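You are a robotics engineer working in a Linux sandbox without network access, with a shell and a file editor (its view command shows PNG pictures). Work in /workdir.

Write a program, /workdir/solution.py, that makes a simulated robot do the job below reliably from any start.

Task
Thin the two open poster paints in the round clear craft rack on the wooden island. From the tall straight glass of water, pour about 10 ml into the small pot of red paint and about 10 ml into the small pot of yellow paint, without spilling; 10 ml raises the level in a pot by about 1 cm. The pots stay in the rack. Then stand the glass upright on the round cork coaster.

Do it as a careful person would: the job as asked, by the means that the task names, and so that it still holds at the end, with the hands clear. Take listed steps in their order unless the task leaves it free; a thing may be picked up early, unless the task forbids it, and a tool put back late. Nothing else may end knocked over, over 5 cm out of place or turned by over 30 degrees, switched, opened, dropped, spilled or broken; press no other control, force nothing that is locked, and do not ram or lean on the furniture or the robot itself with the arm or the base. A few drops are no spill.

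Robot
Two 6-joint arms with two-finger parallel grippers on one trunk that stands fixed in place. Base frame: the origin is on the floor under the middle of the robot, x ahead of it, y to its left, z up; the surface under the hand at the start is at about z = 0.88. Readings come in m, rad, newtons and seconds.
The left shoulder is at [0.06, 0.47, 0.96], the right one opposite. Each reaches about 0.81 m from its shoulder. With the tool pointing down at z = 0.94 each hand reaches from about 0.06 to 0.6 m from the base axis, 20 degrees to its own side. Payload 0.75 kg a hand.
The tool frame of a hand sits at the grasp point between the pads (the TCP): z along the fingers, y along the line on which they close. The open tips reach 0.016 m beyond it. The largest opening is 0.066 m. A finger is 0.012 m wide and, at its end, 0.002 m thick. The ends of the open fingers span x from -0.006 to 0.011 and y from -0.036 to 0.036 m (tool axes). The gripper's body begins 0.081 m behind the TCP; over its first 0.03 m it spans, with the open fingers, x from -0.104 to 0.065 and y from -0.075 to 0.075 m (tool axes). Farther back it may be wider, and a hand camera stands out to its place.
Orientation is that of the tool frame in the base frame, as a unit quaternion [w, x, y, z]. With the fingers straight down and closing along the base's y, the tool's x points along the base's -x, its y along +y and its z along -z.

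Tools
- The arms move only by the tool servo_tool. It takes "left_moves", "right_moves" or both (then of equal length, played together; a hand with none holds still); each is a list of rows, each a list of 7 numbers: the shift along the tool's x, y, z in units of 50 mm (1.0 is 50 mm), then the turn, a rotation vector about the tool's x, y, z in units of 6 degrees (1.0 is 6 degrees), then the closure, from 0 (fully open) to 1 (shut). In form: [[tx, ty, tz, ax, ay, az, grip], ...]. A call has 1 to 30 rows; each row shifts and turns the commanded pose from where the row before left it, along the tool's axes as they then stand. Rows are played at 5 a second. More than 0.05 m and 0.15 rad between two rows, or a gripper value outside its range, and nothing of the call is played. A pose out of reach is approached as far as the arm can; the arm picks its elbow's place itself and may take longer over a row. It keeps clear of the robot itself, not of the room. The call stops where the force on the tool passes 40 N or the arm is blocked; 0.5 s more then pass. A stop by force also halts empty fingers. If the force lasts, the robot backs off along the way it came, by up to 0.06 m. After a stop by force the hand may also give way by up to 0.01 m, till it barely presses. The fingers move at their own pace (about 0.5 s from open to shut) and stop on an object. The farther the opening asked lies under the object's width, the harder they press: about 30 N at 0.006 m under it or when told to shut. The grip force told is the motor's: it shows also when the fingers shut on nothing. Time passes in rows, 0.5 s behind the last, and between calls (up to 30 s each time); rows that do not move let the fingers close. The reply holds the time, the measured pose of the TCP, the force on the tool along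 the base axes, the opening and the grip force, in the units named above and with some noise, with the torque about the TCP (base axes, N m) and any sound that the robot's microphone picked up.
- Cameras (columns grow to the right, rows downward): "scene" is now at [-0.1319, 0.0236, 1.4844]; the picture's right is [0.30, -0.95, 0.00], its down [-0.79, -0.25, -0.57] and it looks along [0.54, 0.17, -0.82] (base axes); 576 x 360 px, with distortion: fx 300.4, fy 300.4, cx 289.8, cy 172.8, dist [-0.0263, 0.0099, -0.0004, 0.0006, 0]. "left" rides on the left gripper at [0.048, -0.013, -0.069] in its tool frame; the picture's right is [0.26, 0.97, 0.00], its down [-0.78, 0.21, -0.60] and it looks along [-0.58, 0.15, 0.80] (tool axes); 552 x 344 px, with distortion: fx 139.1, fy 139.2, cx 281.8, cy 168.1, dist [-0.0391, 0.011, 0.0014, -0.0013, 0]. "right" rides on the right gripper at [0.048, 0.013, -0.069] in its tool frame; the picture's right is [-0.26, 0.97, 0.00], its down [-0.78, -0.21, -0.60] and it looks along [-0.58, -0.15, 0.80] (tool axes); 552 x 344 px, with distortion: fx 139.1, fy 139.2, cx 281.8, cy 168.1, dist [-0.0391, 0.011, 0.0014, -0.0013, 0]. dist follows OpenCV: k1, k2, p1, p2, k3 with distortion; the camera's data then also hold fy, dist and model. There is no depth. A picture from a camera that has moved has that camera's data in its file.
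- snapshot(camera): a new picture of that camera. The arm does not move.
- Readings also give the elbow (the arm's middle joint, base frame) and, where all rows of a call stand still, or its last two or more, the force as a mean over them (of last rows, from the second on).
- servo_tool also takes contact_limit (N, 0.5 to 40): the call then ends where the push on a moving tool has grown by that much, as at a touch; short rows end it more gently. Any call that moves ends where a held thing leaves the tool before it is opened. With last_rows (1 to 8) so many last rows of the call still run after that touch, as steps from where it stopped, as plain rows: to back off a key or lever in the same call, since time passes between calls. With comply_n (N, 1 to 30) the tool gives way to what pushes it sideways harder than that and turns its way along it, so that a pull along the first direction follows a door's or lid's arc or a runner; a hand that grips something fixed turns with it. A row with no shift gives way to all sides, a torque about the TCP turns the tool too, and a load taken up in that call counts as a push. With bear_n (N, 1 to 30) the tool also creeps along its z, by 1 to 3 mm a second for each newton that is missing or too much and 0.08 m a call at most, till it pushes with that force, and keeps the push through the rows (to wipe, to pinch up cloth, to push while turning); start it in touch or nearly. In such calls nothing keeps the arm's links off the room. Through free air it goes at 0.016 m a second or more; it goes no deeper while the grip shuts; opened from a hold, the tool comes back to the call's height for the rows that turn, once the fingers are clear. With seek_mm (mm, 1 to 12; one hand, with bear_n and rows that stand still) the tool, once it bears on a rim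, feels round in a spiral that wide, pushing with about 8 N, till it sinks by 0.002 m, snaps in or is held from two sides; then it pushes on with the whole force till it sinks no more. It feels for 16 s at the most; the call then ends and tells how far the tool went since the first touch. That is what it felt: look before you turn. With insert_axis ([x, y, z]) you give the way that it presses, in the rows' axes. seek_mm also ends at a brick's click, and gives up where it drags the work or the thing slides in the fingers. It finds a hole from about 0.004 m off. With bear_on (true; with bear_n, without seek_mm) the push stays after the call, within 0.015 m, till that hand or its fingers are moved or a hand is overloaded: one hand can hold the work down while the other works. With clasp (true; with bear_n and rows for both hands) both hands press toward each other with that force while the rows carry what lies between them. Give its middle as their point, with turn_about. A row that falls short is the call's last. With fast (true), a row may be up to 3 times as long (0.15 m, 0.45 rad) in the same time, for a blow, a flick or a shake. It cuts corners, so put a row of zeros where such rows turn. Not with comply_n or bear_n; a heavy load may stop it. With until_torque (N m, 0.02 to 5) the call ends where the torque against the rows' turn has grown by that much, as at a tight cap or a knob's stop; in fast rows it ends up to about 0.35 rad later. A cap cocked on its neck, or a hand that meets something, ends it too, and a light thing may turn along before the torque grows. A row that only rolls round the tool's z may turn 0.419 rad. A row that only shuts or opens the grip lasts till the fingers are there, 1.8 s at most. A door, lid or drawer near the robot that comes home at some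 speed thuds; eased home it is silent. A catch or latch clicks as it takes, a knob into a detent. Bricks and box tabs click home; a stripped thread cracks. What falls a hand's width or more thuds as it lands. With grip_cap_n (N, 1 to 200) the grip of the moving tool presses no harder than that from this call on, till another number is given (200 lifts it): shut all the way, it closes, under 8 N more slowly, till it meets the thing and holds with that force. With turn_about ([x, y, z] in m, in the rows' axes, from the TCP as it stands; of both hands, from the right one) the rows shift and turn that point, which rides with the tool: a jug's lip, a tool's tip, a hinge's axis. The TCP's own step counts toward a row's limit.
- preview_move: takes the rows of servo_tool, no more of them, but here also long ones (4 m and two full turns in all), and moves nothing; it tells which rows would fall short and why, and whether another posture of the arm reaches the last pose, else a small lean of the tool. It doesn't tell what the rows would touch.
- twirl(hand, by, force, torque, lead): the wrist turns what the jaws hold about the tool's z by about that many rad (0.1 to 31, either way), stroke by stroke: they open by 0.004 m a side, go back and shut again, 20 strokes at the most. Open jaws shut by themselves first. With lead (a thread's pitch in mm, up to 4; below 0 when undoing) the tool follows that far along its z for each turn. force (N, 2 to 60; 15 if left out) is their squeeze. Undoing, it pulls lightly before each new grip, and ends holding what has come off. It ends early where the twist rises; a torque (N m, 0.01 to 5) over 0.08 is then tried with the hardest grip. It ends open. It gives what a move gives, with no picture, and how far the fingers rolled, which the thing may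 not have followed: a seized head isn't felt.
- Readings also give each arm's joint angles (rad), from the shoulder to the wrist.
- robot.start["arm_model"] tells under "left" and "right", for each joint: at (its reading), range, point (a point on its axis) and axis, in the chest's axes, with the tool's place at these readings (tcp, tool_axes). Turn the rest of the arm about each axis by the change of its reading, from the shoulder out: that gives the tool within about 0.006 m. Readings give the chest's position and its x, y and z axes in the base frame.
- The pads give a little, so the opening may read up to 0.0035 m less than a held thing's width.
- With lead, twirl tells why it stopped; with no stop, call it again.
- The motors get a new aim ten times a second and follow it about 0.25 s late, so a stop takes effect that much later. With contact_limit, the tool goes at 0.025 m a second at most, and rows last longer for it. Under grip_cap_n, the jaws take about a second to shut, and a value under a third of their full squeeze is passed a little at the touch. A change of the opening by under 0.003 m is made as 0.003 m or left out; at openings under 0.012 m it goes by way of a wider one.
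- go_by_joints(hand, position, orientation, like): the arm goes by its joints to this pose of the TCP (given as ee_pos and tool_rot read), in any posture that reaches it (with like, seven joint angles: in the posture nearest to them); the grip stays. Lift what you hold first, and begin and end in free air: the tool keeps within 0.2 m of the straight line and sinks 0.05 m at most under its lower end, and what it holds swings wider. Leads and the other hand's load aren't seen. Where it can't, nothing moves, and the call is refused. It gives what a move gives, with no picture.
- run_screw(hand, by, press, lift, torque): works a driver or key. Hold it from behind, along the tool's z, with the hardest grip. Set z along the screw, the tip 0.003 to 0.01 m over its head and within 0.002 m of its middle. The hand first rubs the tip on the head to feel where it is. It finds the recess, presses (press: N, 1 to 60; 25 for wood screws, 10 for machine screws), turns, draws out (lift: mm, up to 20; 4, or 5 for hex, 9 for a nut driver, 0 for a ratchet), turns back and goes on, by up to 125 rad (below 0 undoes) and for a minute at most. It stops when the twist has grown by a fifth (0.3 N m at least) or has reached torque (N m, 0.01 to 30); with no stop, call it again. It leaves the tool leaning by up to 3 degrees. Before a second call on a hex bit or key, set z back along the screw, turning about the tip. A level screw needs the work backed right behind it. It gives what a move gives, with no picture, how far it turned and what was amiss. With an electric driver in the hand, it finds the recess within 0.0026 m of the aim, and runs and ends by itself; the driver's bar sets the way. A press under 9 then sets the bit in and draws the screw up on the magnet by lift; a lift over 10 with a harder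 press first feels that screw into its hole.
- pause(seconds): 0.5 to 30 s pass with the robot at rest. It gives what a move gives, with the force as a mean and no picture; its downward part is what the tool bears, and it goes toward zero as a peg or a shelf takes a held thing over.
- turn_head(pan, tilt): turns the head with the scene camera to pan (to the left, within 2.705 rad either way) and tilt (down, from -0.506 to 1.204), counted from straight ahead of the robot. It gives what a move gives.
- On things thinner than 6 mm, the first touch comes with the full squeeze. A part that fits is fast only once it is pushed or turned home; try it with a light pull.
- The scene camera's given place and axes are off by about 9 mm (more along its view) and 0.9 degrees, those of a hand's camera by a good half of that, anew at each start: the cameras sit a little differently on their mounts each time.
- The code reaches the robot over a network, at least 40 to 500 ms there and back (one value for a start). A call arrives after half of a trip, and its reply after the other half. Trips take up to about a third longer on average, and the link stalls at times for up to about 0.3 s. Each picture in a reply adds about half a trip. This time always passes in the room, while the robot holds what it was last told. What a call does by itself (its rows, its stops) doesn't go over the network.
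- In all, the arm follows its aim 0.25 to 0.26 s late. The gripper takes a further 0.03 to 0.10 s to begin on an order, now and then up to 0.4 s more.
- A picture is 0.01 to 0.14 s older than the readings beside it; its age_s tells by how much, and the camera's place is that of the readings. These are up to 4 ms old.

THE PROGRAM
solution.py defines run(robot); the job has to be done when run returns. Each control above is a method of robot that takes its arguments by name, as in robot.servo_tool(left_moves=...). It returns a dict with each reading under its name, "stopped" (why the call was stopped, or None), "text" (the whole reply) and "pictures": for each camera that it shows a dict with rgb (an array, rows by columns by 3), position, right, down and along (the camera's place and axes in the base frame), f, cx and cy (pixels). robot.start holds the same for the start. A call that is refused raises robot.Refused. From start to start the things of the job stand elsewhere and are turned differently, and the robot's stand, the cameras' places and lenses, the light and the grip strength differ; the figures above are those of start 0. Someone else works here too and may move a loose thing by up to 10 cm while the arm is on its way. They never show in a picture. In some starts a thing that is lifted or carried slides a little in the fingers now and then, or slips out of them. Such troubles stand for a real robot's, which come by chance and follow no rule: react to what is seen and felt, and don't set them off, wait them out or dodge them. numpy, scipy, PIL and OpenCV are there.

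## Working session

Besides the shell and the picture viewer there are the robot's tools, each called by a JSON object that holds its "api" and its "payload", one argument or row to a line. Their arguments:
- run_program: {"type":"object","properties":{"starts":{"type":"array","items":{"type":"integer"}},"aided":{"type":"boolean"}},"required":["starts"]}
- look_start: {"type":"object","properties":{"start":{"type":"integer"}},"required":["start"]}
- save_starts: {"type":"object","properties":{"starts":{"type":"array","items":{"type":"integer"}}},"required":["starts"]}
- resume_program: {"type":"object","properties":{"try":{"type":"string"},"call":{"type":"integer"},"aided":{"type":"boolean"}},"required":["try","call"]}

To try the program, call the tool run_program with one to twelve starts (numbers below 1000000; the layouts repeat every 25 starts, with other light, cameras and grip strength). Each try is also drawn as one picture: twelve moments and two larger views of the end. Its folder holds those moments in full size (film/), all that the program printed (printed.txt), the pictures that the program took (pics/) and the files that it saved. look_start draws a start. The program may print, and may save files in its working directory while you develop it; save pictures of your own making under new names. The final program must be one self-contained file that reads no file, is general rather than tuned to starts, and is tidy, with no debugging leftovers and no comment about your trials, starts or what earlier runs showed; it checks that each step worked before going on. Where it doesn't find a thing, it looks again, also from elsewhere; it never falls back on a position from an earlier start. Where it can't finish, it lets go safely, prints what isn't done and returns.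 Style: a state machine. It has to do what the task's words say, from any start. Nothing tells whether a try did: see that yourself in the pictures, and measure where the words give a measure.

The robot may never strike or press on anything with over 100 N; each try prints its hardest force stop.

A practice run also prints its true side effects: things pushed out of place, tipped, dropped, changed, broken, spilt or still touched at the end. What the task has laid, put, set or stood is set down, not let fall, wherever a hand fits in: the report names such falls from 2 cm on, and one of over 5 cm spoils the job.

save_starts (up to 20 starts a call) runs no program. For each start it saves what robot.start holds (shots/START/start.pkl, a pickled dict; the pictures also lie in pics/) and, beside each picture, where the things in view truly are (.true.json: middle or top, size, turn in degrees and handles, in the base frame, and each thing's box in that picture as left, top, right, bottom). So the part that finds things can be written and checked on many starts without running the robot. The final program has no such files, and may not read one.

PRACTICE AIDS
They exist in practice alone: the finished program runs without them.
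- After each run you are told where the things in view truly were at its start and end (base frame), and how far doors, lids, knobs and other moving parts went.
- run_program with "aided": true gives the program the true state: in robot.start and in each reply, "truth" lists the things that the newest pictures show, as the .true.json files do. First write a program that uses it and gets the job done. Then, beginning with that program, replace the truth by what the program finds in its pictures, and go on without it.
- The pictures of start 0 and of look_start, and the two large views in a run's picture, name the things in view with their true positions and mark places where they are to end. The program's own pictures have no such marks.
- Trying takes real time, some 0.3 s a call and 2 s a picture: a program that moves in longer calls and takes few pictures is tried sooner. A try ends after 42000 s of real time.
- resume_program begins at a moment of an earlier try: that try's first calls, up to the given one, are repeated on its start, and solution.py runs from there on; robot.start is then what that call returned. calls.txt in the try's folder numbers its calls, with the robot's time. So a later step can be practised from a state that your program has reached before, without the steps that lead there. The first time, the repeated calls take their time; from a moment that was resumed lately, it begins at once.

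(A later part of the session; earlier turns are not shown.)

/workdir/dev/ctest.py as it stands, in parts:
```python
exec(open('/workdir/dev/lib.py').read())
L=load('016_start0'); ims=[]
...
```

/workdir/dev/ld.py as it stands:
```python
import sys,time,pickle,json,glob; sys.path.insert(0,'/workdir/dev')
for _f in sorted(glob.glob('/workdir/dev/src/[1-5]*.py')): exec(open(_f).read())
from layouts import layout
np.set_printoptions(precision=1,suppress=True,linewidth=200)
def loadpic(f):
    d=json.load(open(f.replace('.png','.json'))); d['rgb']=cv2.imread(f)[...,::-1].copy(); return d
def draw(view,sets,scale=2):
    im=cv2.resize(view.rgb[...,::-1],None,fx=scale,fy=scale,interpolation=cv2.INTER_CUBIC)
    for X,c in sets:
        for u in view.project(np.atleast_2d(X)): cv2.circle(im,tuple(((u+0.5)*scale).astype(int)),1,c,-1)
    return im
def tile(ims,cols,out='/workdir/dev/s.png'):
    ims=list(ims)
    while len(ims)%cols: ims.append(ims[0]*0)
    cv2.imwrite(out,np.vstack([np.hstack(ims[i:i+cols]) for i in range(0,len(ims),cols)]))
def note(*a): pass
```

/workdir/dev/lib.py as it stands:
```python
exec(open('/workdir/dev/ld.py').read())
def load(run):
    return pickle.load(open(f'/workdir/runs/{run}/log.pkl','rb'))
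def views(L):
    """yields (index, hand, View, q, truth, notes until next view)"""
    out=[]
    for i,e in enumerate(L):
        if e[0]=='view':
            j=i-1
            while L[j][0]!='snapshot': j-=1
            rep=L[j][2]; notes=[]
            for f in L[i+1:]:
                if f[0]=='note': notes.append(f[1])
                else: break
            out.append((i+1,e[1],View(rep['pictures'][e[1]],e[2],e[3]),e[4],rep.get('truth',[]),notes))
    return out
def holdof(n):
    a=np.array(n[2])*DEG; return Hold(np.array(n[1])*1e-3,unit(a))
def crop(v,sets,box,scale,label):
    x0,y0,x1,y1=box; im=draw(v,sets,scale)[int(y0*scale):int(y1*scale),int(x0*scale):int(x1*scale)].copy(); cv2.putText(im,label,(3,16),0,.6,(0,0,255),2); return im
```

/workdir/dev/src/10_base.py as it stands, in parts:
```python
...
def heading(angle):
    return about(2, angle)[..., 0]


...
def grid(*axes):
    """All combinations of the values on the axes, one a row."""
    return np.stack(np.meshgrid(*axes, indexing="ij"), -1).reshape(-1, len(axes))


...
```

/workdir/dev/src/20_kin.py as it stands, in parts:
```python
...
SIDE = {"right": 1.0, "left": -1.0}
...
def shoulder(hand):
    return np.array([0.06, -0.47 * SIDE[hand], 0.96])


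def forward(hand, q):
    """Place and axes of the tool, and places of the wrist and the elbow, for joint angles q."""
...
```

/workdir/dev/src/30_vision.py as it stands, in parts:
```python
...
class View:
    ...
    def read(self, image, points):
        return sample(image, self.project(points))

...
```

{"api": "run_program", "payload": {
  "starts": [9,0,1,2,22,3],
  "aided": true
}}

```text
start 9: the program ran to its end; ended at 162 s after 89 calls; force stops 0; side effects: none; picture: runs/017_start9/film.png
truly, at the start (base frame, m): tall glass middle [0.483, -0.159, 0.955], turned -110.0 degrees; poster paint pot middle [0.335, 0.108, 0.92], turned -90.0 degrees; poster paint pot middle [0.35, -0.03, 0.92], turned -90.0 degrees; coaster middle [0.599, -0.369, 0.883], turned 61.0 degrees; art brush middle [0.422, -0.067, 0.967], turned -90.0 degrees; wooden craft stick middle [0.4, -0.023, 0.983], turned -90.0 degrees; wooden craft stick middle [0.411, -0.024, 0.983], turned -90.0 degrees; wooden craft stick middle [0.422, -0.025, 0.984], turned -90.0 degrees; wooden craft stick middle [0.433, -0.025, 0.984], turned -90.0 degrees; paint pot lid middle [0.35, 0.31, 0.886], turned -90.0 degrees; paint pot lid middle [0.326, 0.013, 0.951], turned -90.0 degrees; paint pot lid middle [0.367, 0.03, 0.951], turned -90.0 degrees; poster paint pot middle [0.326, 0.013, 0.92], turned -90.0 degrees; glue cap middle [0.457, 0.031, 1.023], turned -90.0 degrees; green pencil middle [0.467, -0.007, 0.971], turned -90.0 degrees; paint pot lid middle [0.35, 0.25, 0.886], turned -90.0 degrees
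truly, at the end (base frame, m): tall glass middle [0.595, -0.365, 0.961], turned -179.0 degrees; poster paint pot middle [0.335, 0.108, 0.92], turned -90.0 degrees; poster paint pot middle [0.35, -0.03, 0.92], turned -90.0 degrees; coaster middle [0.6, -0.369, 0.883], turned 61.0 degrees; paint pot lid middle [0.35, 0.31, 0.886], turned -90.0 degrees; glue cap middle [0.421, 0.138, 1.029], turned -90.0 degrees; paint pot lid middle [0.35, 0.25, 0.886], turned -90.0 degrees
truly, parts that move: craft turntable turns from 0 (shut) to 360 (open) degrees: -0 at the start, -0 to -0 on the way, -0 at the end
Both paints are thinned and the glass is on the coaster.

start 0: the program ran to its end; ended at 336 s after 189 calls; force stops 0; side effects: none; picture: runs/017_start0/film.png
truly, at the start (base frame, m): tall glass middle [0.393, -0.059, 0.955], turned 12.0 degrees; poster paint pot middle [0.328, 0.258, 0.92], turned -90.0 degrees; poster paint pot middle [0.343, 0.12, 0.92], turned -90.0 degrees; coaster middle [0.522, -0.134, 0.883], turned 153.0 degrees; paint pot lid middle [0.319, 0.163, 0.951], turned -90.0 degrees; wooden craft stick middle [0.393, 0.127, 0.983], turned -90.0 degrees; wooden craft stick middle [0.404, 0.126, 0.983], turned -90.0 degrees; paint pot lid middle [0.312, 0.21, 0.951], turned -90.0 degrees; glue cap middle [0.42, 0.22, 1.029], turned -90.0 degrees; wooden craft stick middle [0.415, 0.125, 0.984], turned -90.0 degrees; paint pot lid middle [0.361, 0.18, 0.951], turned -90.0 degrees; wooden craft stick middle [0.426, 0.125, 0.984], turned -90.0 degrees; glue cap middle [0.45, 0.181, 1.023], turned -90.0 degrees; art brush middle [0.415, 0.083, 0.967], turned -90.0 degrees; poster paint pot middle [0.319,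 0.163, 0.92], turned -90.0 degrees; glue cap middle [0.414, 0.288, 1.029], turned -90.0 degrees
truly, at the end (base frame, m): tall glass middle [0.523, -0.132, 0.961], turned -30.0 degrees; poster paint pot middle [0.328, 0.258, 0.92], turned -90.0 degrees; poster paint pot middle [0.343, 0.12, 0.92], turned -90.0 degrees; coaster middle [0.522, -0.133, 0.883], turned 153.0 degrees; glue cap middle [0.414, 0.288, 1.029], turned -90.0 degrees; glue cap middle [0.42, 0.22, 1.029], turned -90.0 degrees; paint pot lid middle [0.35, 0.46, 0.886], turned -90.0 degrees; craft glue bottle middle [0.414, 0.288, 0.954], turned -90.0 degrees; paint pot lid middle [0.35, 0.4, 0.886], turned -90.0 degrees; glue cap middle [0.45, 0.181, 1.023], turned -90.0 degrees; paint pot lid middle [0.312, 0.21, 0.951], turned -90.0 degrees; tacky glue bottle middle [0.42, 0.22, 0.956], turned -90.0 degrees; paint pot lid middle [0.361, 0.18, 0.951], turned -90.0 degrees; poster paint pot middle [0.312, 0.21, 0.92], turned -90.0 degrees; paint pot lid middle [0.319, 0.163, 0.951], turned -90.0 degrees; paper glue bottle middle [0.45, 0.181, 0.953], turned -90.0 degrees
truly, parts that move: craft turntable turns from 0 (shut) to 360 (open) degrees: -0 at the start, -0 to -0 on the way, -0 at the end
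aim: the red pot was lost from sight
aim: the red pot was lost from sight
aim: the glass slid in the fingers
Both paints are thinned and the glass is on the coaster.

start 1: the program ran to its end; ended at 372 s after 144 calls; force stops 0; side effects: none; picture: runs/017_start1/film.png
truly, at the start (base frame, m): tall glass middle [0.435, -0.085, 0.955], turned 63.0 degrees; poster paint pot middle [0.328, 0.208, 0.92], turned -90.0 degrees; poster paint pot middle [0.343, 0.07, 0.92], turned -90.0 degrees; coaster middle [0.617, -0.213, 0.883], turned -10.0 degrees; paint pot lid middle [0.312, 0.16, 0.951], turned -90.0 degrees; paint pot lid middle [0.319, 0.113, 0.951], turned -90.0 degrees; glue cap middle [0.42, 0.17, 1.029], turned -90.0 degrees; paint pot lid middle [0.361, 0.13, 0.951], turned -90.0 degrees; wooden craft stick middle [0.393, 0.077, 0.983], turned -90.0 degrees; glue cap middle [0.414, 0.238, 1.029], turned -90.0 degrees; wooden craft stick middle [0.404, 0.076, 0.983], turned -90.0 degrees; glue cap middle [0.45, 0.131, 1.023], turned -90.0 degrees; wooden craft stick middle [0.415, 0.075, 0.984], turned -90.0 degrees; poster paint pot middle [0.312, 0.16, 0.92], turned -90.0 degrees; poster paint pot middle [0.319, 0.113, 0.92], turned -90.0 degrees; wooden craft stick middle [0.426, 0.075, 0.984], turned -90.0 degrees
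truly, at the end (base frame, m): tall glass middle [0.435, -0.085, 0.955], turned 63.0 degrees; poster paint pot middle [0.328, 0.208, 0.92], turned -90.0 degrees; poster paint pot middle [0.343, 0.07, 0.92], turned -90.0 degrees; coaster middle [0.617, -0.213, 0.883], turned -10.0 degrees; glue cap middle [0.414, 0.238, 1.029], turned -90.0 degrees; paint pot lid middle [0.4, 0.41, 0.886], turned -90.0 degrees; paint pot lid middle [0.4, 0.35, 0.886], turned -90.0 degrees; glue cap middle [0.42, 0.17, 1.029], turned -90.0 degrees; craft glue bottle middle [0.414, 0.238, 0.954], turned -90.0 degrees; glue cap middle [0.45, 0.131, 1.023], turned -90.0 degrees; tacky glue bottle middle [0.42, 0.17, 0.956], turned -90.0 degrees; paint pot lid middle [0.312, 0.16, 0.951], turned -90.0 degrees
take: the glass does not stand where it was seen
take: the glass does not stand where it was seen
take: the glass does not stand where it was seen
take: the glass does not stand where it was seen
take: the glass does not stand where it was seen
take: the glass does not stand where it was seen
take: the glass does not stand where it was seen
take: the glass does not stand where it was seen
take: the glass does not stand where it was seen
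take: the glass does not stand where it was seen
take: the glass does not stand where it was seen
take: the glass does not stand where it was seen
Not done: the red paint has not got its 10 ml; the yellow paint has not got its 10 ml; the glass is not on the coaster

start 2: the program ran to its end; ended at 567 s after 217 calls; force stops 1, the hardest at 40 N; side effects: none; picture: runs/017_start2/film.png
truly, at the start (base frame, m): tall glass middle [0.389, 0.021, 0.955], turned -131.0 degrees; poster paint pot middle [0.414, 0.268, 0.92], turned 80.0 degrees; poster paint pot middle [0.412, 0.12, 0.92], turned -90.0 degrees; coaster middle [0.584, -0.081, 0.883], turned -68.0 degrees; paint pot lid middle [0.388, 0.163, 0.951], turned -90.0 degrees; paint pot lid middle [0.381, 0.21, 0.951], turned -90.0 degrees; paint pot lid middle [0.429, 0.18, 0.951], turned -90.0 degrees; wooden craft stick middle [0.462, 0.127, 0.983], turned -90.0 degrees; poster paint pot middle [0.388, 0.163, 0.92], turned -90.0 degrees; poster paint pot middle [0.381, 0.21, 0.92], turned -90.0 degrees; wooden craft stick middle [0.473, 0.126, 0.983], turned -90.0 degrees; glue cap middle [0.489, 0.22, 1.029], turned -90.0 degrees; wooden craft stick middle [0.484, 0.125, 0.984], turned -90.0 degrees; wooden craft stick middle [0.495, 0.125, 0.984], turned -90.0 degrees; poster paint pot middle [0.429, 0.18, 0.92], turned -90.0 degrees; art brush middle [0.484, 0.083, 0.967], turned -90.0 degrees
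truly, at the end (base frame, m): tall glass middle [0.423, 0.029, 0.955], turned -156.0 degrees; poster paint pot middle [0.421, 0.264, 0.92], turned 81.0 degrees; poster paint pot middle [0.421, 0.117, 0.92], turned -89.0 degrees; coaster middle [0.584, -0.081, 0.883], turned -68.0 degrees; glue cap middle [0.49, 0.285, 1.029], turned -89.0 degrees; glue cap middle [0.497, 0.217, 1.029], turned -89.0 degrees; paint pot lid middle [0.45, 0.46, 0.886], turned -90.0 degrees; paint pot lid middle [0.45, 0.4, 0.886], turned -90.0 degrees; craft glue bottle middle [0.49, 0.285, 0.954], turned -89.0 degrees; paint pot lid middle [0.389, 0.206, 0.951], turned -89.0 degrees; glue cap middle [0.527, 0.178, 1.023], turned -89.0 degrees; tacky glue bottle middle [0.497, 0.217, 0.956], turned -89.0 degrees; paint pot lid middle [0.438, 0.176, 0.951], turned -89.0 degrees; poster paint pot middle [0.389, 0.206, 0.92], turned -89.0 degrees; paint pot lid middle [0.397, 0.159, 0.951], turned -89.0 degrees
truly, parts that move: craft turntable turns from 0 (shut) to 360 (open) degrees: -0 at the start, -2.7 to -0 on the way, -1.3 at the end
aim: the left arm was stopped (stopped in row 3 (left hand): the force on the tool passed its limit at 40 N (the readings are from after the stop); the commanded pose is now the measured one)
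take: the glass may have been moved
take: the glass does not stand where it was seen
take: the glass does not stand where it was seen
take: the glass does not stand where it was seen
take: the glass does not stand where it was seen
take: the glass does not stand where it was seen
take: the glass does not stand where it was seen
take: the glass does not stand where it was seen
take: the glass does not stand where it was seen
take: the glass does not stand where it was seen
take: the glass does not stand where it was seen
Not done: the yellow paint has not got its 10 ml; the glass is not on the coaster

start 22: the program ran to its end; ended at 250 s after 136 calls; force stops 0; side effects: none; picture: runs/017_start22/film.png
truly, at the start (base frame, m): tall glass middle [0.309, -0.003, 0.955], turned 34.0 degrees; poster paint pot middle [0.241, 0.258, 0.92], turned -90.0 degrees; poster paint pot middle [0.256, 0.12, 0.92], turned -90.0 degrees; coaster middle [0.402, -0.189, 0.883], turned 122.0 degrees; wooden craft stick middle [0.306, 0.127, 0.983], turned -90.0 degrees; wooden craft stick middle [0.317, 0.126, 0.983], turned -90.0 degrees; glue cap middle [0.333, 0.22, 1.029], turned -90.0 degrees; wooden craft stick middle [0.328, 0.125, 0.984], turned -90.0 degrees; glue cap middle [0.363, 0.181, 1.023], turned -90.0 degrees; wooden craft stick middle [0.339, 0.125, 0.984], turned -90.0 degrees; art brush middle [0.328, 0.083, 0.967], turned -90.0 degrees; paint pot lid middle [0.232, 0.163, 0.951], turned -90.0 degrees; paint pot lid middle [0.273, 0.18, 0.951], turned -90.0 degrees; paint pot lid middle [0.225, 0.21, 0.951], turned -90.0 degrees; green pencil middle [0.373, 0.143, 0.971], turned -90.0 degrees; glue cap middle [0.327, 0.288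, 1.029], turned -90.0 degrees
truly, at the end (base frame, m): tall glass middle [0.405, -0.192, 0.961], turned -33.0 degrees; poster paint pot middle [0.241, 0.258, 0.92], turned -90.0 degrees; poster paint pot middle [0.256, 0.12, 0.92], turned -90.0 degrees; coaster middle [0.402, -0.189, 0.883], turned 122.0 degrees; glue cap middle [0.327, 0.288, 1.029], turned -90.0 degrees; glue cap middle [0.333, 0.22, 1.029], turned -90.0 degrees; craft glue bottle middle [0.327, 0.288, 0.954], turned -90.0 degrees; paint pot lid middle [0.35, 0.46, 0.886], turned -90.0 degrees; paint pot lid middle [0.35, 0.4, 0.886], turned -90.0 degrees; glue cap middle [0.363, 0.181, 1.023], turned -90.0 degrees; tacky glue bottle middle [0.333, 0.22, 0.956], turned -90.0 degrees; paint pot lid middle [0.225, 0.21, 0.951], turned -90.0 degrees; paper glue bottle middle [0.363, 0.181, 0.953], turned -90.0 degrees; paint pot lid middle [0.273, 0.18, 0.951], turned -90.0 degrees; craft turntable middle [0.347, 0.194, 0.928], turned to -0.0 degrees (shut 0.0, open 360.0); green pencil middle [0.373, 0.143, 0.971], turned -90.0 degrees
truly, parts that move: craft turntable turns from 0 (shut) to 360 (open) degrees: -0 at the start, -0 to -0 on the way, -0 at the end
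take: the glass may have been moved
Both paints are thinned and the glass is on the coaster.

start 3: the program ran to its end; ended at 79 s after 55 calls; force stops 1, the hardest at 40 N; side effects: highball tipped; highball is still touched; highball does not stay where it was left; picture: runs/017_start3/film.png
truly, at the start (base frame, m): tall glass middle [0.454, -0.276, 0.955], turned -28.0 degrees; poster paint pot middle [0.378, 0.137, 0.92], turned -90.0 degrees; poster paint pot middle [0.393, -0.001, 0.92], turned -90.0 degrees; coaster middle [0.664, -0.212, 0.883], turned 24.0 degrees; paint pot lid middle [0.362, 0.089, 0.951], turned -90.0 degrees; paint pot lid middle [0.369, 0.042, 0.951], turned -90.0 degrees; glue cap middle [0.47, 0.099, 1.029], turned -90.0 degrees; paint pot lid middle [0.41, 0.059, 0.951], turned -90.0 degrees; glue cap middle [0.464, 0.167, 1.029], turned -90.0 degrees; wooden craft stick middle [0.443, 0.006, 0.983], turned -90.0 degrees; poster paint pot middle [0.362, 0.089, 0.92], turned -90.0 degrees; poster paint pot middle [0.369, 0.042, 0.92], turned -90.0 degrees; wooden craft stick middle [0.454, 0.005, 0.983], turned -90.0 degrees; glue cap middle [0.5, 0.06, 1.023], turned -90.0 degrees; wooden craft stick middle [0.465, 0.004, 0.984], turned -90.0 degrees; poster paint pot middle [0.41, 0.059, 0.92], turned -90.0 degrees
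truly, at the end (base frame, m): tall glass middle [0.338, 0.213, 0.974], turned 43.0 degrees; poster paint pot middle [0.378, 0.137, 0.92], turned -90.0 degrees; poster paint pot middle [0.393, -0.001, 0.92], turned -90.0 degrees; coaster middle [0.664, -0.212, 0.883], turned 24.0 degrees; paint pot lid middle [0.362, 0.089, 0.951], turned -90.0 degrees; glue cap middle [0.464, 0.167, 1.029], turned -90.0 degrees; craft glue bottle middle [0.464, 0.167, 0.954], turned -90.0 degrees; poster paint pot middle [0.362, 0.089, 0.92], turned -90.0 degrees; paint pot lid middle [0.41, 0.059, 0.951], turned -90.0 degrees; glue cap middle [0.47, 0.099, 1.029], turned -90.0 degrees; tacky glue bottle middle [0.47, 0.099, 0.956], turned -90.0 degrees; paint pot lid middle [0.369, 0.042, 0.951], turned -90.0 degrees; poster paint pot middle [0.41, 0.059, 0.92], turned -90.0 degrees; poster paint pot middle [0.369, 0.042, 0.92], turned -90.0 degrees; craft turntable middle [0.484, 0.073, 0.928], turned to -0.0 degrees (shut 0.0, open 360.0); turntable base middle [0.47, 0.079, 0.885], turned -90.0 degrees
truly, parts that move: craft turntable turns from 0 (shut) to 360 (open) degrees: -0 at the start, -0 to -0 on the way, -0 at the end
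pour: the right arm was stopped (it fell behind its aim)
recover: the right arm was stopped (it fell behind its aim)
recover: the right arm was stopped (stopped in row 3 (right hand): the force on the tool passed its limit at 40 N (the readings are from after the stop); the commanded pose is now the measured one)
recover: row 1 steps farther than a row can; nothing moved
recover: row 1 steps farther than a row can; nothing moved
recover: row 1 steps farther than a row can; nothing moved
recover: row 1 steps farther than a row can; nothing moved
recover: row 1 steps farther than a row can; nothing moved
recover: row 1 steps farther than a row can; nothing moved
recover: row 1 steps farther than a row can; nothing moved
recover: row 1 steps farther than a row can; nothing moved
recover: row 1 steps farther than a row can; nothing moved
give_up: row 1 steps farther than a row can; nothing moved
Not done: the yellow paint has not got its 10 ml; the glass is not on the coaster
```

```bash
cd /workdir; grep -n "sight\|rim\|TROUBLE\|aside\|stance" runs/017_start1/say.txt | cut -c1-150 | head -16; echo; grep -v " play \| route " runs/017_start3/say.txt | cut -c1-150 | sed -n '8,70p'
```

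```text
11:  11.9   12 #16 stance Stance(azimuth=np.float64(1.4835298641951802), flip=np.float64(1.0), before=array([0.303, 0.318, 1.883, 1.628, 1.134, 0.969]
16:  22.2   20 #25 sight [-20.976   9.539   3.997] [-1.777 -1.687] 0.59 True
17:  22.2   20 #26 stance Stance(azimuth=np.float64(1.5707963267948966), flip=np.float64(1.0), before=array([0.322, 0.329, 1.864, 1.584, 1.189, 0.979]
20:  25.9   24 #32 rim [ 437.114  -91.395 1036.255] [-4.389 -1.381] 0.416 True
21:  25.9   24 #33 TROUBLE the glass does not stand where it was seen
35:  43.1   39 #54 stance Stance(azimuth=np.float64(1.4835298641951802), flip=np.float64(1.0), before=array([0.344, 0.273, 1.955, 1.666, 1.103, 0.937]
39:  52.2   46 #62 sight [ 0.1   -2.053  7.972] [-1.863 -1.718] 0.587 True
40:  52.2   46 #63 stance Stance(azimuth=np.float64(1.4835298641951802), flip=np.float64(1.0), before=array([0.339, 0.272, 1.957, 1.663, 1.107, 0.936]
43:  55.8   50 #69 rim [ 437.996  -90.102 1035.319] [-4.124 -1.411] 0.377 True
44:  55.8   50 #70 TROUBLE the glass does not stand where it was seen
58:  73.5   64 #91 stance Stance(azimuth=np.float64(1.4835298641951802), flip=np.float64(1.0), before=array([0.339, 0.272, 1.957, 1.663, 1.107, 0.936]
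62:  82.6   71 #99 sight [0.209 0.742 7.071] [-1.507 -1.232] 0.543 True
63:  82.6   72 #100 stance Stance(azimuth=np.float64(1.4835298641951802), flip=np.float64(1.0), before=array([0.34 , 0.273, 1.955, 1.664, 1.106, 0.937
66:  86.2   75 #106 rim [ 437.911  -89.715 1035.975] [-3.926 -1.069] 0.383 True
67:  86.2   75 #107 TROUBLE the glass does not stand where it was seen
81: 103.8   91 #128 stance Stance(azimuth=np.float64(1.4835298641951802), flip=np.float64(1.0), before=array([0.34 , 0.273, 1.955, 1.664, 1.106, 0.937

  10.6   11 #15 pourer yellow {'right': np.float64(0.005407510183256433), 'left': np.float64(0.007970691755231154)}
  10.6   11 #16 stance Stance(azimuth=np.float64(-1.0471975511965976), flip=np.float64(1.0), before=array([ 0.997,  0.585,  1.425, -1.161,  1.891, -1.
  21.5   20 #23 mount right [ 48.861   8.131 -78.332]
  21.5   20 #25 sight [-5.556 12.535 -1.188] [0.823 3.217] 0.642 True
  21.5   21 #26 stance Stance(azimuth=np.float64(-1.0471975511965976), flip=np.float64(1.0), before=array([ 1.02 ,  0.61 ,  1.381, -1.155,  1.918, -1.
  26.0   26 #34 rim [ 452.503 -272.671 1027.059] [2.491 1.84 ] 0.471 True
  28.3   28 #39 rim [ 453.338 -272.251 1026.719] [3.003 1.384] 0.443 True
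  28.3   28 #40 aside [-0.962  0.374 43.757]
  30.1   30 #45 rim [ 453.777 -273.093 1026.935] [2.8   1.664] 0.492 True
  30.1   30 #46 aside [ 4.481 -0.381 25.515]
  31.7   32 #51 rim [ 452.853 -272.932 1027.181] [2.636 1.246] 0.541 True
  31.7   32 #52 aside [-0.009  0.998 14.622]
  33.5   34 #57 rim [ 453.028 -273.962 1026.453] [2.432 2.099] 0.641 True
  33.5   34 #58 aside [-1.172 -0.005 -1.662]
  35.4   37 #63 hold [34.119  0.336 -9.936] [ 55.985  -0.031 -12.185] 0.641
  37.4   40 #68 hold [34.002  0.536 -9.605] [ 55.96    0.062 -12.298] 0.655
  41.0   45 #73 hold [34.04   0.547 -9.612] [ 55.917   0.178 -12.494] 0.641
  41.0   45 #74 STATE choose
  41.0   45 #75 STATE aim
  41.0   45 #76 way -64.0 85.0 0.017 1.0 4.791
  56.0   66 #86 hold [ 34.09    0.545 -10.701] [ 56.036   0.533 -11.936] 0.625
  56.0   67 #87 sight pot [17.651 -7.199  1.611] 0.47
  56.0   67 #88 way -64.0 85.0 0.017 1.0 4.987
  60.2   73 #93 hold [ 34.187   0.288 -10.362] [ 55.948   0.277 -12.353] 0.608
  60.2   73 #94 pot red [377.162 135.875 943.072] [-0.823  2.873] 0.409
  60.2   73 #95 miss [-10.129  -8.988  56.741]
  62.5   77 #100 hold [ 34.217   0.313 -10.445] [ 56.021   0.158 -12.019] 0.619
  62.5   78 #101 pot red [375.736 136.065 945.882] [1.031 3.908] 0.455
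  62.5   78 #102 miss [ 3.372 -0.571 24.349]
  64.4   81 #107 hold [ 34.241   0.254 -10.403] [ 55.977   0.002 -12.222] 0.611
  64.4   81 #108 pot red [376.577 137.244 942.909] [1.083 3.345] 0.53
  64.4   81 #109 miss [-3.103 -0.419 13.512]
  67.4   85 #116 hold [ 34.034   0.057 -10.263] [ 56.06    0.181 -11.835] 0.601
  67.4   86 #117 pot red [375.378 137.216 944.482] [-0.875  2.159] 0.5
  67.4   86 #118 miss [ 3.307 -0.66  -4.193]
  70.3   90 #125 hold [ 34.047   0.155 -10.299] [ 55.984   0.489 -12.18 ] 0.597
  70.3   90 #126 pot red [376.173 137.804 943.29 ] [-1.317  0.728] 0.561
  70.3   90 #127 miss [-0.801 -0.977 -2.2  ]
  70.3   90 #128 STATE pour
  70.3   92 #131 dry red 61.546 [-1.083  1.35 ]
  72.8   94 #134 TROUBLE the right arm was stopped (it fell behind its aim)
  72.8   94 #135 STATE recover
  74.6   96 #138 TROUBLE the right arm was stopped (it fell behind its aim)
  74.6   96 #139 STATE recover
  77.6  101 #144 TROUBLE the right arm was stopped (stopped in row 3 (right hand): the force on the tool passed its limit at 40 N (the readings are fr
  77.6  101 #145 STATE recover
  77.6  101 #146 TROUBLE row 1 steps farther than a row can; nothing moved
  77.6  101 #147 STATE recover
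  77.6  101 #148 TROUBLE row 1 steps farther than a row can; nothing moved
  77.6  101 #149 STATE recover
  77.6  101 #150 TROUBLE row 1 steps farther than a row can; nothing moved
  77.6  101 #151 STATE recover
  77.6  102 #152 TROUBLE row 1 steps farther than a row can; nothing moved
  77.6  102 #153 STATE recover
  77.6  102 #154 TROUBLE row 1 steps farther than a row can; nothing moved
  77.6  102 #155 STATE recover
  77.6  102 #156 TROUBLE row 1 steps farther than a row can; nothing moved
  77.6  102 #157 STATE recover
  77.6  102 #158 TROUBLE row 1 steps farther than a row can; nothing moved
  77.6  102 #159 STATE recover
  77.6  102 #160 TROUBLE row 1 steps farther than a row can; nothing moved
  77.6  102 #161 STATE recover
  77.6  102 #162 TROUBLE row 1 steps farther than a row can; nothing moved
```

```bash
cd /workdir; grep -A8 " dry " runs/017_start3/say.txt | cut -c1-230; grep -B14 " dry " runs/017_start3/say.txt | grep play | cut -c1-200
```

```text
  70.3   92 #131 dry red 61.546 [-1.083  1.35 ]
  72.8   94 #133 play right 6 [ 1.323  0.876  1.005 -1.703  0.688 -0.234] [ 2.004 79.833 18.481 -7.845  3.884 -4.257] 0.059 None
  72.8   94 #134 TROUBLE the right arm was stopped (it fell behind its aim)
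  72.8   94 #135 STATE recover
  74.6   96 #137 play right 6 [ 1.323  0.874  0.984 -1.628  0.684 -0.325] [  2.004  76.75   32.746 -12.565   4.914   3.191] 0.059 None
  74.6   96 #138 TROUBLE the right arm was stopped (it fell behind its aim)
  74.6   96 #139 STATE recover
  76.4   99 #141 play right 6 [ 1.323  0.873  0.935 -1.529  0.682 -0.442] [  2.004  75.383   8.849   8.728   3.874 -19.443] 0.059 None
  77.6  101 #143 play right 11 [ 1.33   0.873  0.937 -1.518  0.688 -0.469] [ -57.41   252.601  -38.475 -110.094  -72.525  167.739] 0.059 stopped in row 3 (right hand): the force on the tool passed its limit at 40 N (the readings a
  66.2   83 #111 play right 3 [ 1.314  0.878  1.038 -1.789  0.688 -0.127] [  4.846   0.671  12.176   3.631   4.476 -21.304] 0.059 None
  67.4   85 #113 play right 3 [ 1.312  0.878  1.038 -1.789  0.686 -0.124] [  1.409  30.635  12.621   1.908   3.172 -19.034] 0.059 None
  69.1   88 #120 play right 3 [ 1.318  0.878  1.037 -1.78   0.686 -0.136] [ -2.575  35.968  13.464  -2.8   -10.425  -9.622] 0.059 None
  70.3   89 #122 play right 3 [ 1.319  0.878  1.035 -1.778  0.698 -0.141] [ -1.996  41.302  12.307   0.769  -5.325 -15.21 ] 0.059 None
```

```bash
cd /workdir; ls runs/017_start3/film; grep " play right" runs/017_start3/say.txt | cut -c1-170 | tail -16; python - <<'E'
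import pickle,numpy as np
L=pickle.load(open('/workdir/runs/017_start3/log.pkl','rb'))
for i,e in enumerate(L):
    if e[0]=='servo_tool' and i>75: print(i,e[2]['right_ft_force'],e[2]['right_ft_torque'],e[2]['right_ee_pos'],e[2]['right_elbow'], e[2]['text'][:0])
print([e[2]['text'] for e in L if e[0]=='servo_tool'][-3][:900])
E
```

```text
00_0s.png
01_9s.png
02_11s.png
03_24s.png
04_30s.png
05_35s.png
06_41s.png
07_50s.png
08_56s.png
09_69s.png
10_75s.png
11_79s.png
  37.4   39 #65 play right 5 [ 0.883  0.531  1.515 -1.199  1.798 -1.08 ] [ 3.531 46.745  7.29  16.111 -4.424  6.777] 0.059 None
  41.0   44 #70 play right 13 [ 0.883  0.429  1.412 -1.253  1.864 -1.283] [ 3.531 38.547 14.777 13.826 -7.932  2.734] 0.059 None
  44.6   51 #79 play right 6 [ 0.901  0.302  1.484 -1.311  1.616 -1.299] [-3.735 41.446 -8.362 18.976  0.946 -2.946] 0.059 None
  49.6   57 #81 play right 22 [ 1.218  0.206  0.974 -1.3    1.309 -1.328] [  3.05   33.692  15.71    6.297   9.243 -12.237] 0.059 None
  56.0   65 #83 play right 29 [ 1.408  0.646  1.04  -1.52   0.754 -0.555] [  0.276   3.844   3.088   1.72    6.311 -15.173] 0.059 None
  60.2   72 #90 play right 14 [ 1.326  0.745  1.075 -1.656  0.677 -0.272] [  4.888  -1.415  18.096   4.398   2.643 -27.24 ] 0.059 None
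  62.5   76 #97 play right 6 [ 1.309  0.829  1.028 -1.726  0.667 -0.188] [  1.51   -2.965  25.357   6.612  -2.598 -20.254] 0.059 None
  64.4   80 #104 play right 3 [ 1.321  0.852  1.037 -1.766  0.691 -0.154] [ -0.716  -3.292  11.731   5.354  -4.221 -20.574] 0.059 None
  66.2   83 #111 play right 3 [ 1.314  0.878  1.038 -1.789  0.688 -0.127] [  4.846   0.671  12.176   3.631   4.476 -21.304] 0.059 None
  67.4   85 #113 play right 3 [ 1.312  0.878  1.038 -1.789  0.686 -0.124] [  1.409  30.635  12.621   1.908   3.172 -19.034] 0.059 None
  69.1   88 #120 play right 3 [ 1.318  0.878  1.037 -1.78   0.686 -0.136] [ -2.575  35.968  13.464  -2.8   -10.425  -9.622] 0.059 None
  70.3   89 #122 play right 3 [ 1.319  0.878  1.035 -1.778  0.698 -0.141] [ -1.996  41.302  12.307   0.769  -5.325 -15.21 ] 0.059 None
  72.8   94 #133 play right 6 [ 1.323  0.876  1.005 -1.703  0.688 -0.234] [ 2.004 79.833 18.481 -7.845  3.884 -4.257] 0.059 None
  74.6   96 #137 play right 6 [ 1.323  0.874  0.984 -1.628  0.684 -0.325] [  2.004  76.75   32.746 -12.565   4.914   3.191] 0.059 None
  76.4   99 #141 play right 6 [ 1.323  0.873  0.935 -1.529  0.682 -0.442] [  2.004  75.383   8.849   8.728   3.874 -19.443] 0.059 None
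  77.6  101 #143 play right 11 [ 1.33   0.873  0.937 -1.518  0.688 -0.469] [ -57.41   252.601  -38.475 -110.094  -72.525  167.739] 0.059 stopped in row 3 (right hand): th
77 [12.8, 17.8, -2.4] [-0.01, 0.13, -0.43] [0.4715, -0.2611, 1.1162] [0.1508, -0.355, 1.229] 
79 [4.0, 11.4, -1.9] [-0.26, 0.11, -0.44] [0.3946, -0.098, 1.3279] [0.1011, -0.358, 1.2411] 
81 [0.0, 3.7, 2.4] [-0.23, -0.02, -0.44] [0.3029, 0.1691, 1.1053] [0.097, -0.245, 1.1641] 
88 [-4.4, -14.2, -0.9] [-0.22, -0.23, -0.4] [0.3485, 0.1707, 1.0382] [0.12, -0.2301, 1.1401] 
95 [-8.5, -25.3, -0.9] [-0.16, -0.1, -0.3] [0.3602, 0.1796, 1.0073] [0.1279, -0.217, 1.1189] 
102 [1.8, 3.9, 1.9] [-0.21, 0.11, 0.18] [0.3548, 0.1812, 0.9947] [0.1248, -0.213, 1.1131] 
109 [-3.3, -6.0, 2.5] [-0.13, -0.12, -0.4] [0.3589, 0.1812, 0.9772] [0.1279, -0.2102, 1.106] 
111 [-4.3, -13.3, -6.2] [-0.09, -0.29, -0.29] [0.3595, 0.181, 0.9771] [0.1291, -0.21, 1.1059] 
118 [1.8, 4.1, -7.1] [-0.24, 0.03, 0.43] [0.3563, 0.1823, 0.9772] [0.1269, -0.2098, 1.106] 
120 [0.2, -4.9, -7.6] [-0.27, 0.05, 0.41] [0.3572, 0.1811, 0.9782] [0.1269, -0.2098, 1.106] 
131 [1.4, 8.6, -17.4] [-0.18, -0.29, -0.32] [0.3554, 0.1838, 0.9832] [0.1261, -0.2099, 1.1059] 
135 [4.8, 21.8, -19.0] [-0.14, -0.29, -0.28] [0.3557, 0.184, 0.9844] [0.126, -0.2101, 1.107] 
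139 [1.5, 5.6, -16.1] [-0.17, -0.23, -0.06] [0.3563, 0.1867, 0.9954] [0.126, -0.2101, 1.107] 
141 [-5.6, -14.7, -3.1] [-0.18, -0.27, -0.24] [0.3522, 0.187, 0.9931] [0.124, -0.2098, 1.1069] 
t: 74.6
left_ee_pos: [0.3578, 0.4763, 1.2497]
left_tool_rot: [0.148, -0.001, 0.989, -0.011]
left_ft_force: [2.3, -0.3, 2.1]
left_ft_torque: [-0.03, 0.02, 0.04]
left_finger_gap: 0.0659
left_gripper_force: 0.1
left_joint angles: [-0.044, -0.209, 0.0, 1.159, 0.035, 1.897, -0.026]
left_elbow: [0.056, 0.47, 1.266]
right_ee_pos: [0.3557, 0.184, 0.9844]
right_tool_rot: [-0.468, 0.755, -0.15, 0.434]
right_ft_force: [4.8, 21.8, -19.0]
right_ft_torque: [-0.14, -0.29, -0.28]
right_finger_gap: 0.0595
right_gripper_force: 23.6
right_joint angles: [1.323, 0.874, 0.0, 0.984, -1.628, 0.684, -0.325]
right_elbow: [0.126, -0.2101, 1.107]
right joints allow a turn about the tool's z of: [3.316, -2.618]
chest position: [-0.0, 0.0, 0.9601]
chest axes: [[1.0, 0.0, 0.0], [0.0, 1.0, 0.0], [0.0, 0.0, 1.0]]
head pan, tilt: [-0.051, 0.85]
```

View /workdir/runs/017_start3/film.png

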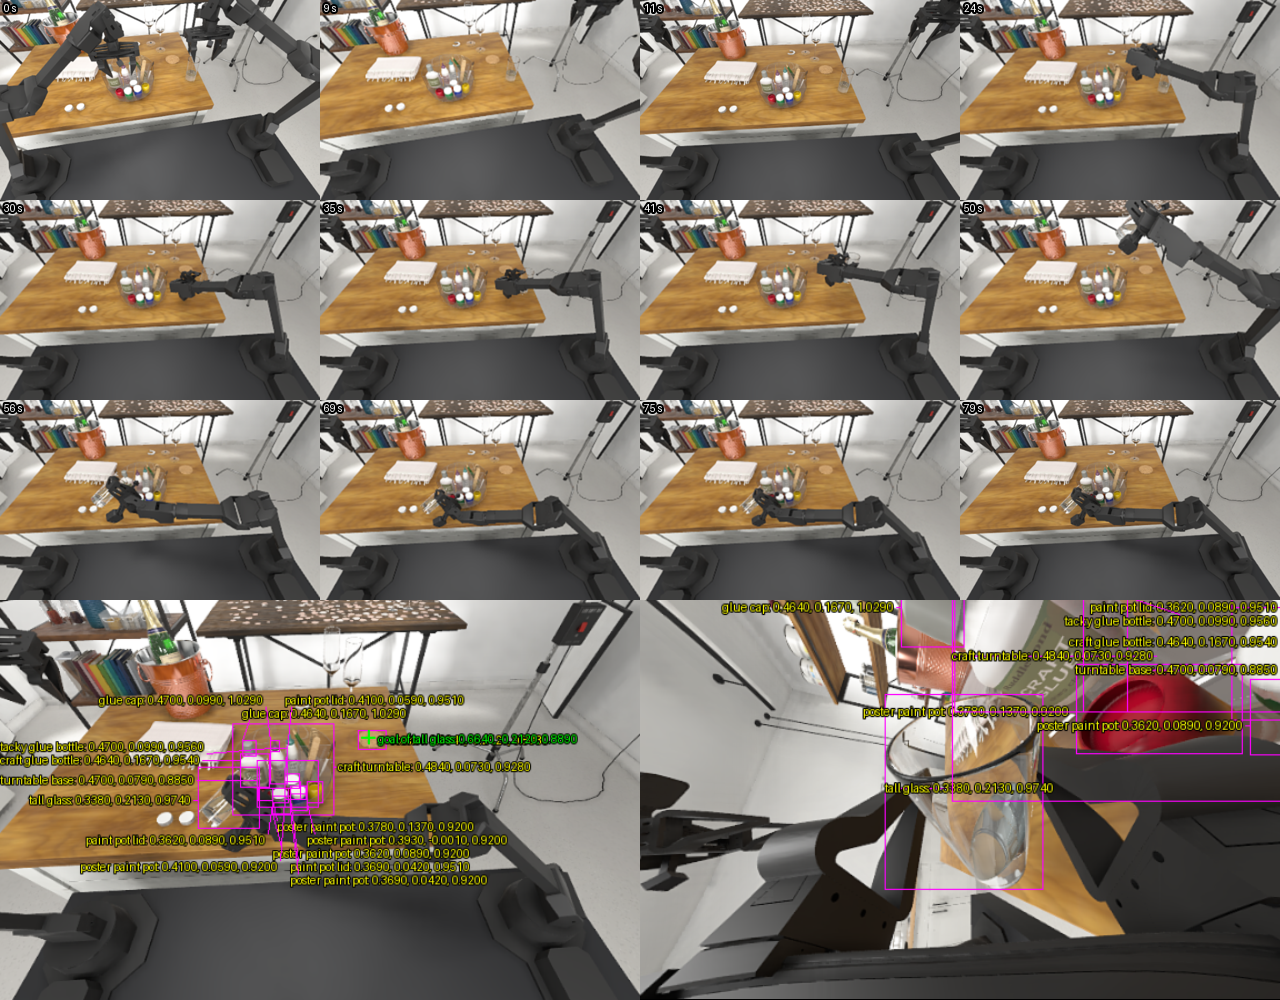

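```bash
cd /workdir; cat > dev/band.py <<'E'
exec(open('/workdir/dev/lib.py').read())
import matplotlib; matplotlib.use('Agg'); import matplotlib.pyplot as plt
runs=[r.split('/')[-2] for p in sys.argv[1:] for r in sorted(glob.glob(f'/workdir/runs/{p}*/log.pkl'))]
fig,ax=plt.subplots(2,3,figsize=(16,9)); ax=ax.ravel()
for k,r in enumerate(runs):
    L=load(r); last={}; D=[]
    for e in L:
        if e[0]=='note' and e[1][0]=='play':
            _,h,n,q,lag,gap,st=e[1]; q=np.array(q); lag=np.array(lag)
            if h in last and not st:
                p,R,w,el=forward(h,q); s=shoulder(h); d=heading(SIDE[h]*q[0]); held=gap<0.064
                m2=0.9*(el-s)@d+0.9*(w-s)@d+0.6*((p+w)/2-s)@d+0.25*held*(p-s)@d
                m3=0.9*(w-el)@d+0.6*((p+w)/2-el)@d+0.25*held*(p-el)@d
                D.append((m2,m3,held,*(q-last[h]),*lag))
            last[h]=q
    D=np.array(D)
    for j,(c,col) in enumerate(((1,0),(2,1))):
        for sg,mk in ((1,'v'),(-1,'^')):
            m=sg*D[:,3+c]>0.0015
            ax[j].scatter(D[m,col],D[m,9+c],marker=mk,c='C%d'%(k%10),s=18,label=r if sg==1 else None)
    for j,c in enumerate((0,3,4,5)):
        for sg,mk in ((1,'v'),(-1,'^')):
            m=sg*D[:,3+c]>0.0025
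            ax[2+j].scatter(D[m,0],D[m,9+c],marker=mk,c='C%d'%(k%10),s=18)
for a,t in zip(ax,('q2','q3','q1','q4','q5','q6')): a.set_title(t); a.grid()
ax[0].legend(fontsize=7); plt.tight_layout(); plt.savefig('/workdir/dev/s.png',dpi=90)
E
python dev/band.py 016 017
```

```text
Traceback (most recent call last):
  File "/workdir/dev/band.py", line 2, in <module>
    import matplotlib; matplotlib.use('Agg'); import matplotlib.pyplot as plt
    ^^^^^^^^^^^^^^^^^
ModuleNotFoundError: No module named 'matplotlib'
```

View /workdir/dev/s.png

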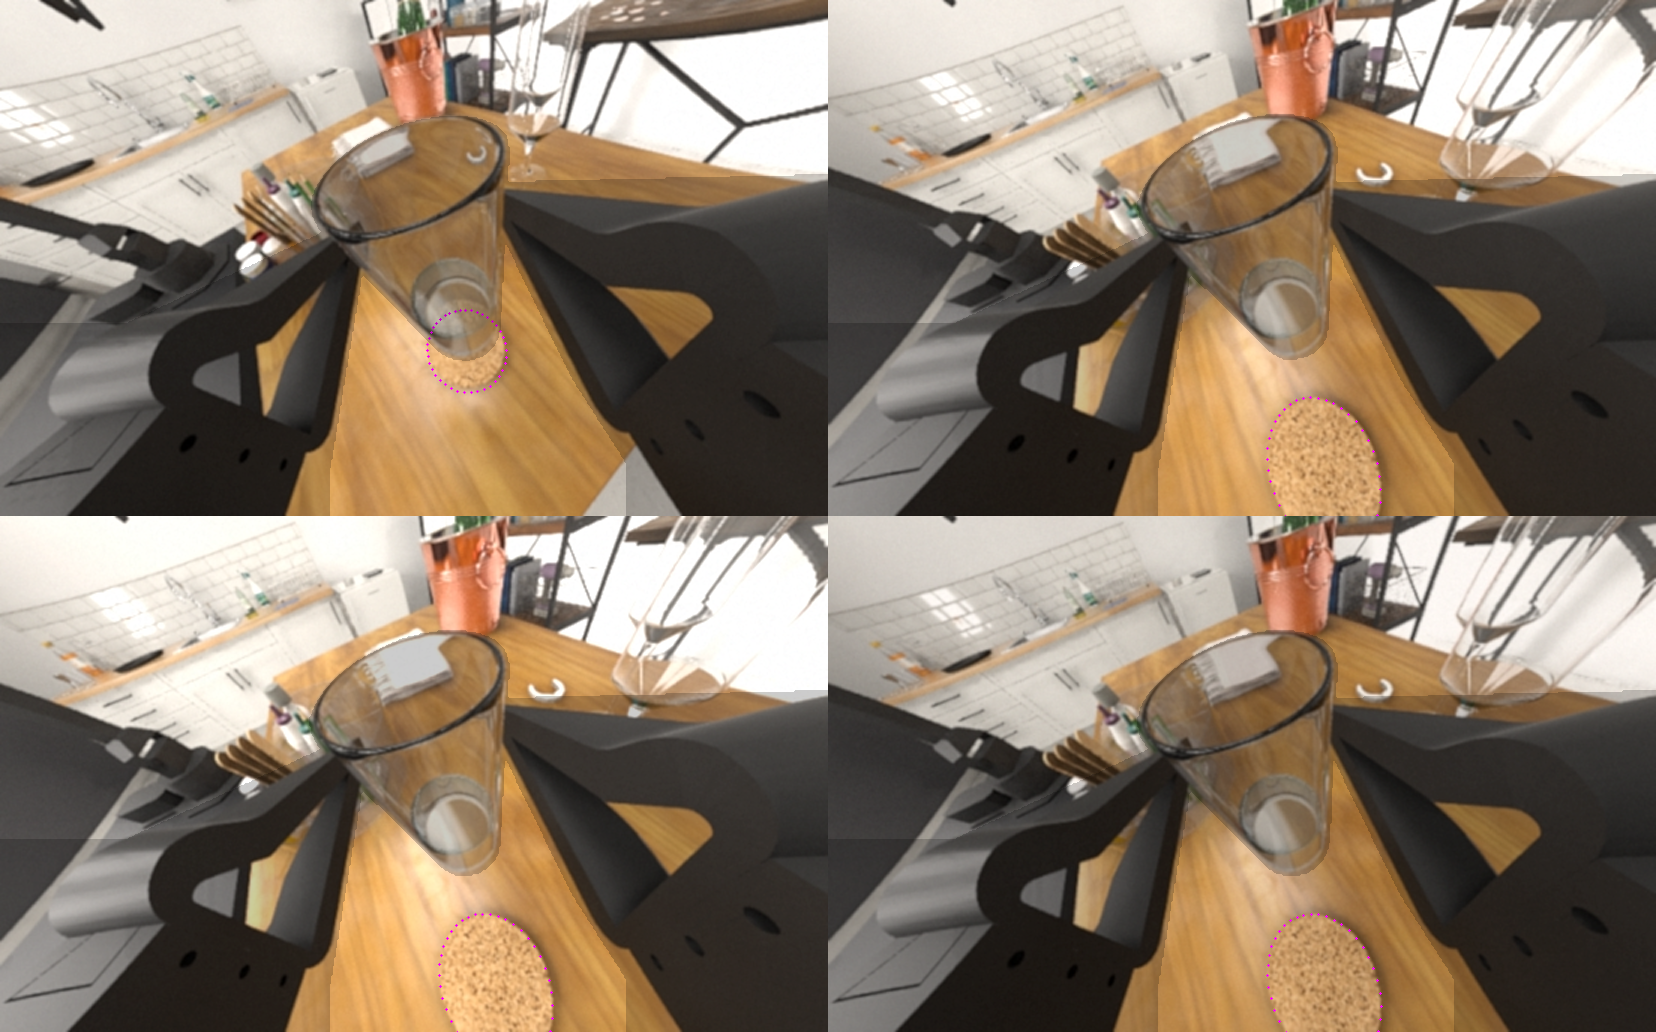

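```bash
cd /workdir; cat >> dev/lib.py <<'E'
COL=[(0,0,220),(0,150,0),(220,0,0),(0,150,220),(180,0,180),(150,150,0),(0,0,0),(120,120,120),(0,80,140),(255,120,120),(90,200,90),(200,100,255)]
def plot(series,title='',W=520,H=380):
    """series: (x,y,colour index,marker)"""
    im=np.full((H,W,3),255,np.uint8); series=[s for s in series if len(s[0])]
    X=np.concatenate([s[0] for s in series]); Y=np.concatenate([s[1] for s in series]); x0,x1,y0,y1=X.min(),X.max()+1e-9,Y.min(),Y.max()+1e-9
    fx=lambda x:int(45+(x-x0)/(x1-x0)*(W-60)); fy=lambda y:int(H-25-(y-y0)/(y1-y0)*(H-50))
    def ticks(a,b):
        st=10**np.floor(np.log10((b-a)/4)); st*=[m for m in (1,2,5,10) if (b-a)/(st*m)<=9][0]; return np.arange(np.ceil(a/st)*st,b,st)
    for t in ticks(x0,x1): cv2.line(im,(fx(t),20),(fx(t),H-20),(225,)*3); cv2.putText(im,'%g'%round(t,4),(fx(t)-12,H-5),0,.4,(0,0,0))
    for t in ticks(y0,y1): cv2.line(im,(40,fy(t)),(W,fy(t)),(225,)*3); cv2.putText(im,'%g'%round(t,4),(2,fy(t)+4),0,.4,(0,0,0))
    for x,y,c,m in series:
        P=[(fx(a),fy(b)) for a,b in zip(x,y)]
        if m=='-': cv2.polylines(im,[np.array(P)],False,COL[c%12],1,cv2.LINE_AA)
        else:
            for p in P: cv2.drawMarker(im,p,COL[c%12],{'^':cv2.MARKER_TRIANGLE_UP,'v':cv2.MARKER_TILTED_CROSS,'+':cv2.MARKER_CROSS}[m],7)
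    cv2.putText(im,title,(50,14),0,.5,(0,0,0)); return im
E
cat > dev/band.py <<'E'
exec(open('/workdir/dev/lib.py').read())
runs=[r.split('/')[-2] for p in sys.argv[1:] for r in sorted(glob.glob(f'/workdir/runs/{p}*/log.pkl'))]
S=[[] for _ in range(6)]; print(runs)
for k,r in enumerate(runs):
    L=load(r); last={}; D=[]
    for e in L:
        if e[0]=='note' and e[1][0]=='play':
            _,h,n,q,lag,gap,st=e[1]; q=np.array(q); lag=np.array(lag)
            if h in last and not st:
                p,R,w,el=forward(h,q); s=shoulder(h); d=heading(SIDE[h]*q[0]); held=gap<0.064
                m2=0.9*(el-s)@d+0.9*(w-s)@d+0.6*((p+w)/2-s)@d+0.25*held*(p-s)@d
                m3=0.9*(w-el)@d+0.6*((p+w)/2-el)@d+0.25*held*(p-el)@d
                D.append((m2,m3,held,*(q-last[h]),*lag))
            last[h]=q
    D=np.array(D)
    for j,(c,col) in enumerate(((1,0),(2,1),(0,0),(3,0),(4,0),(5,0))):
        for sg,mk in ((1,'v'),(-1,'^')):
            m=(sg*D[:,3+c]>0.0015)&(np.abs(D[:,9+c])<100); S[j].append((D[m,col],D[m,9+c],k,mk))
tile([plot(s,t) for s,t in zip(S,('q2','q3','q1','q4','q5','q6'))],3)
E
python dev/band.py 016 017
```

```text
['016_start0', '016_start9', '017_start0', '017_start1', '017_start2', '017_start22', '017_start3', '017_start9']
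```

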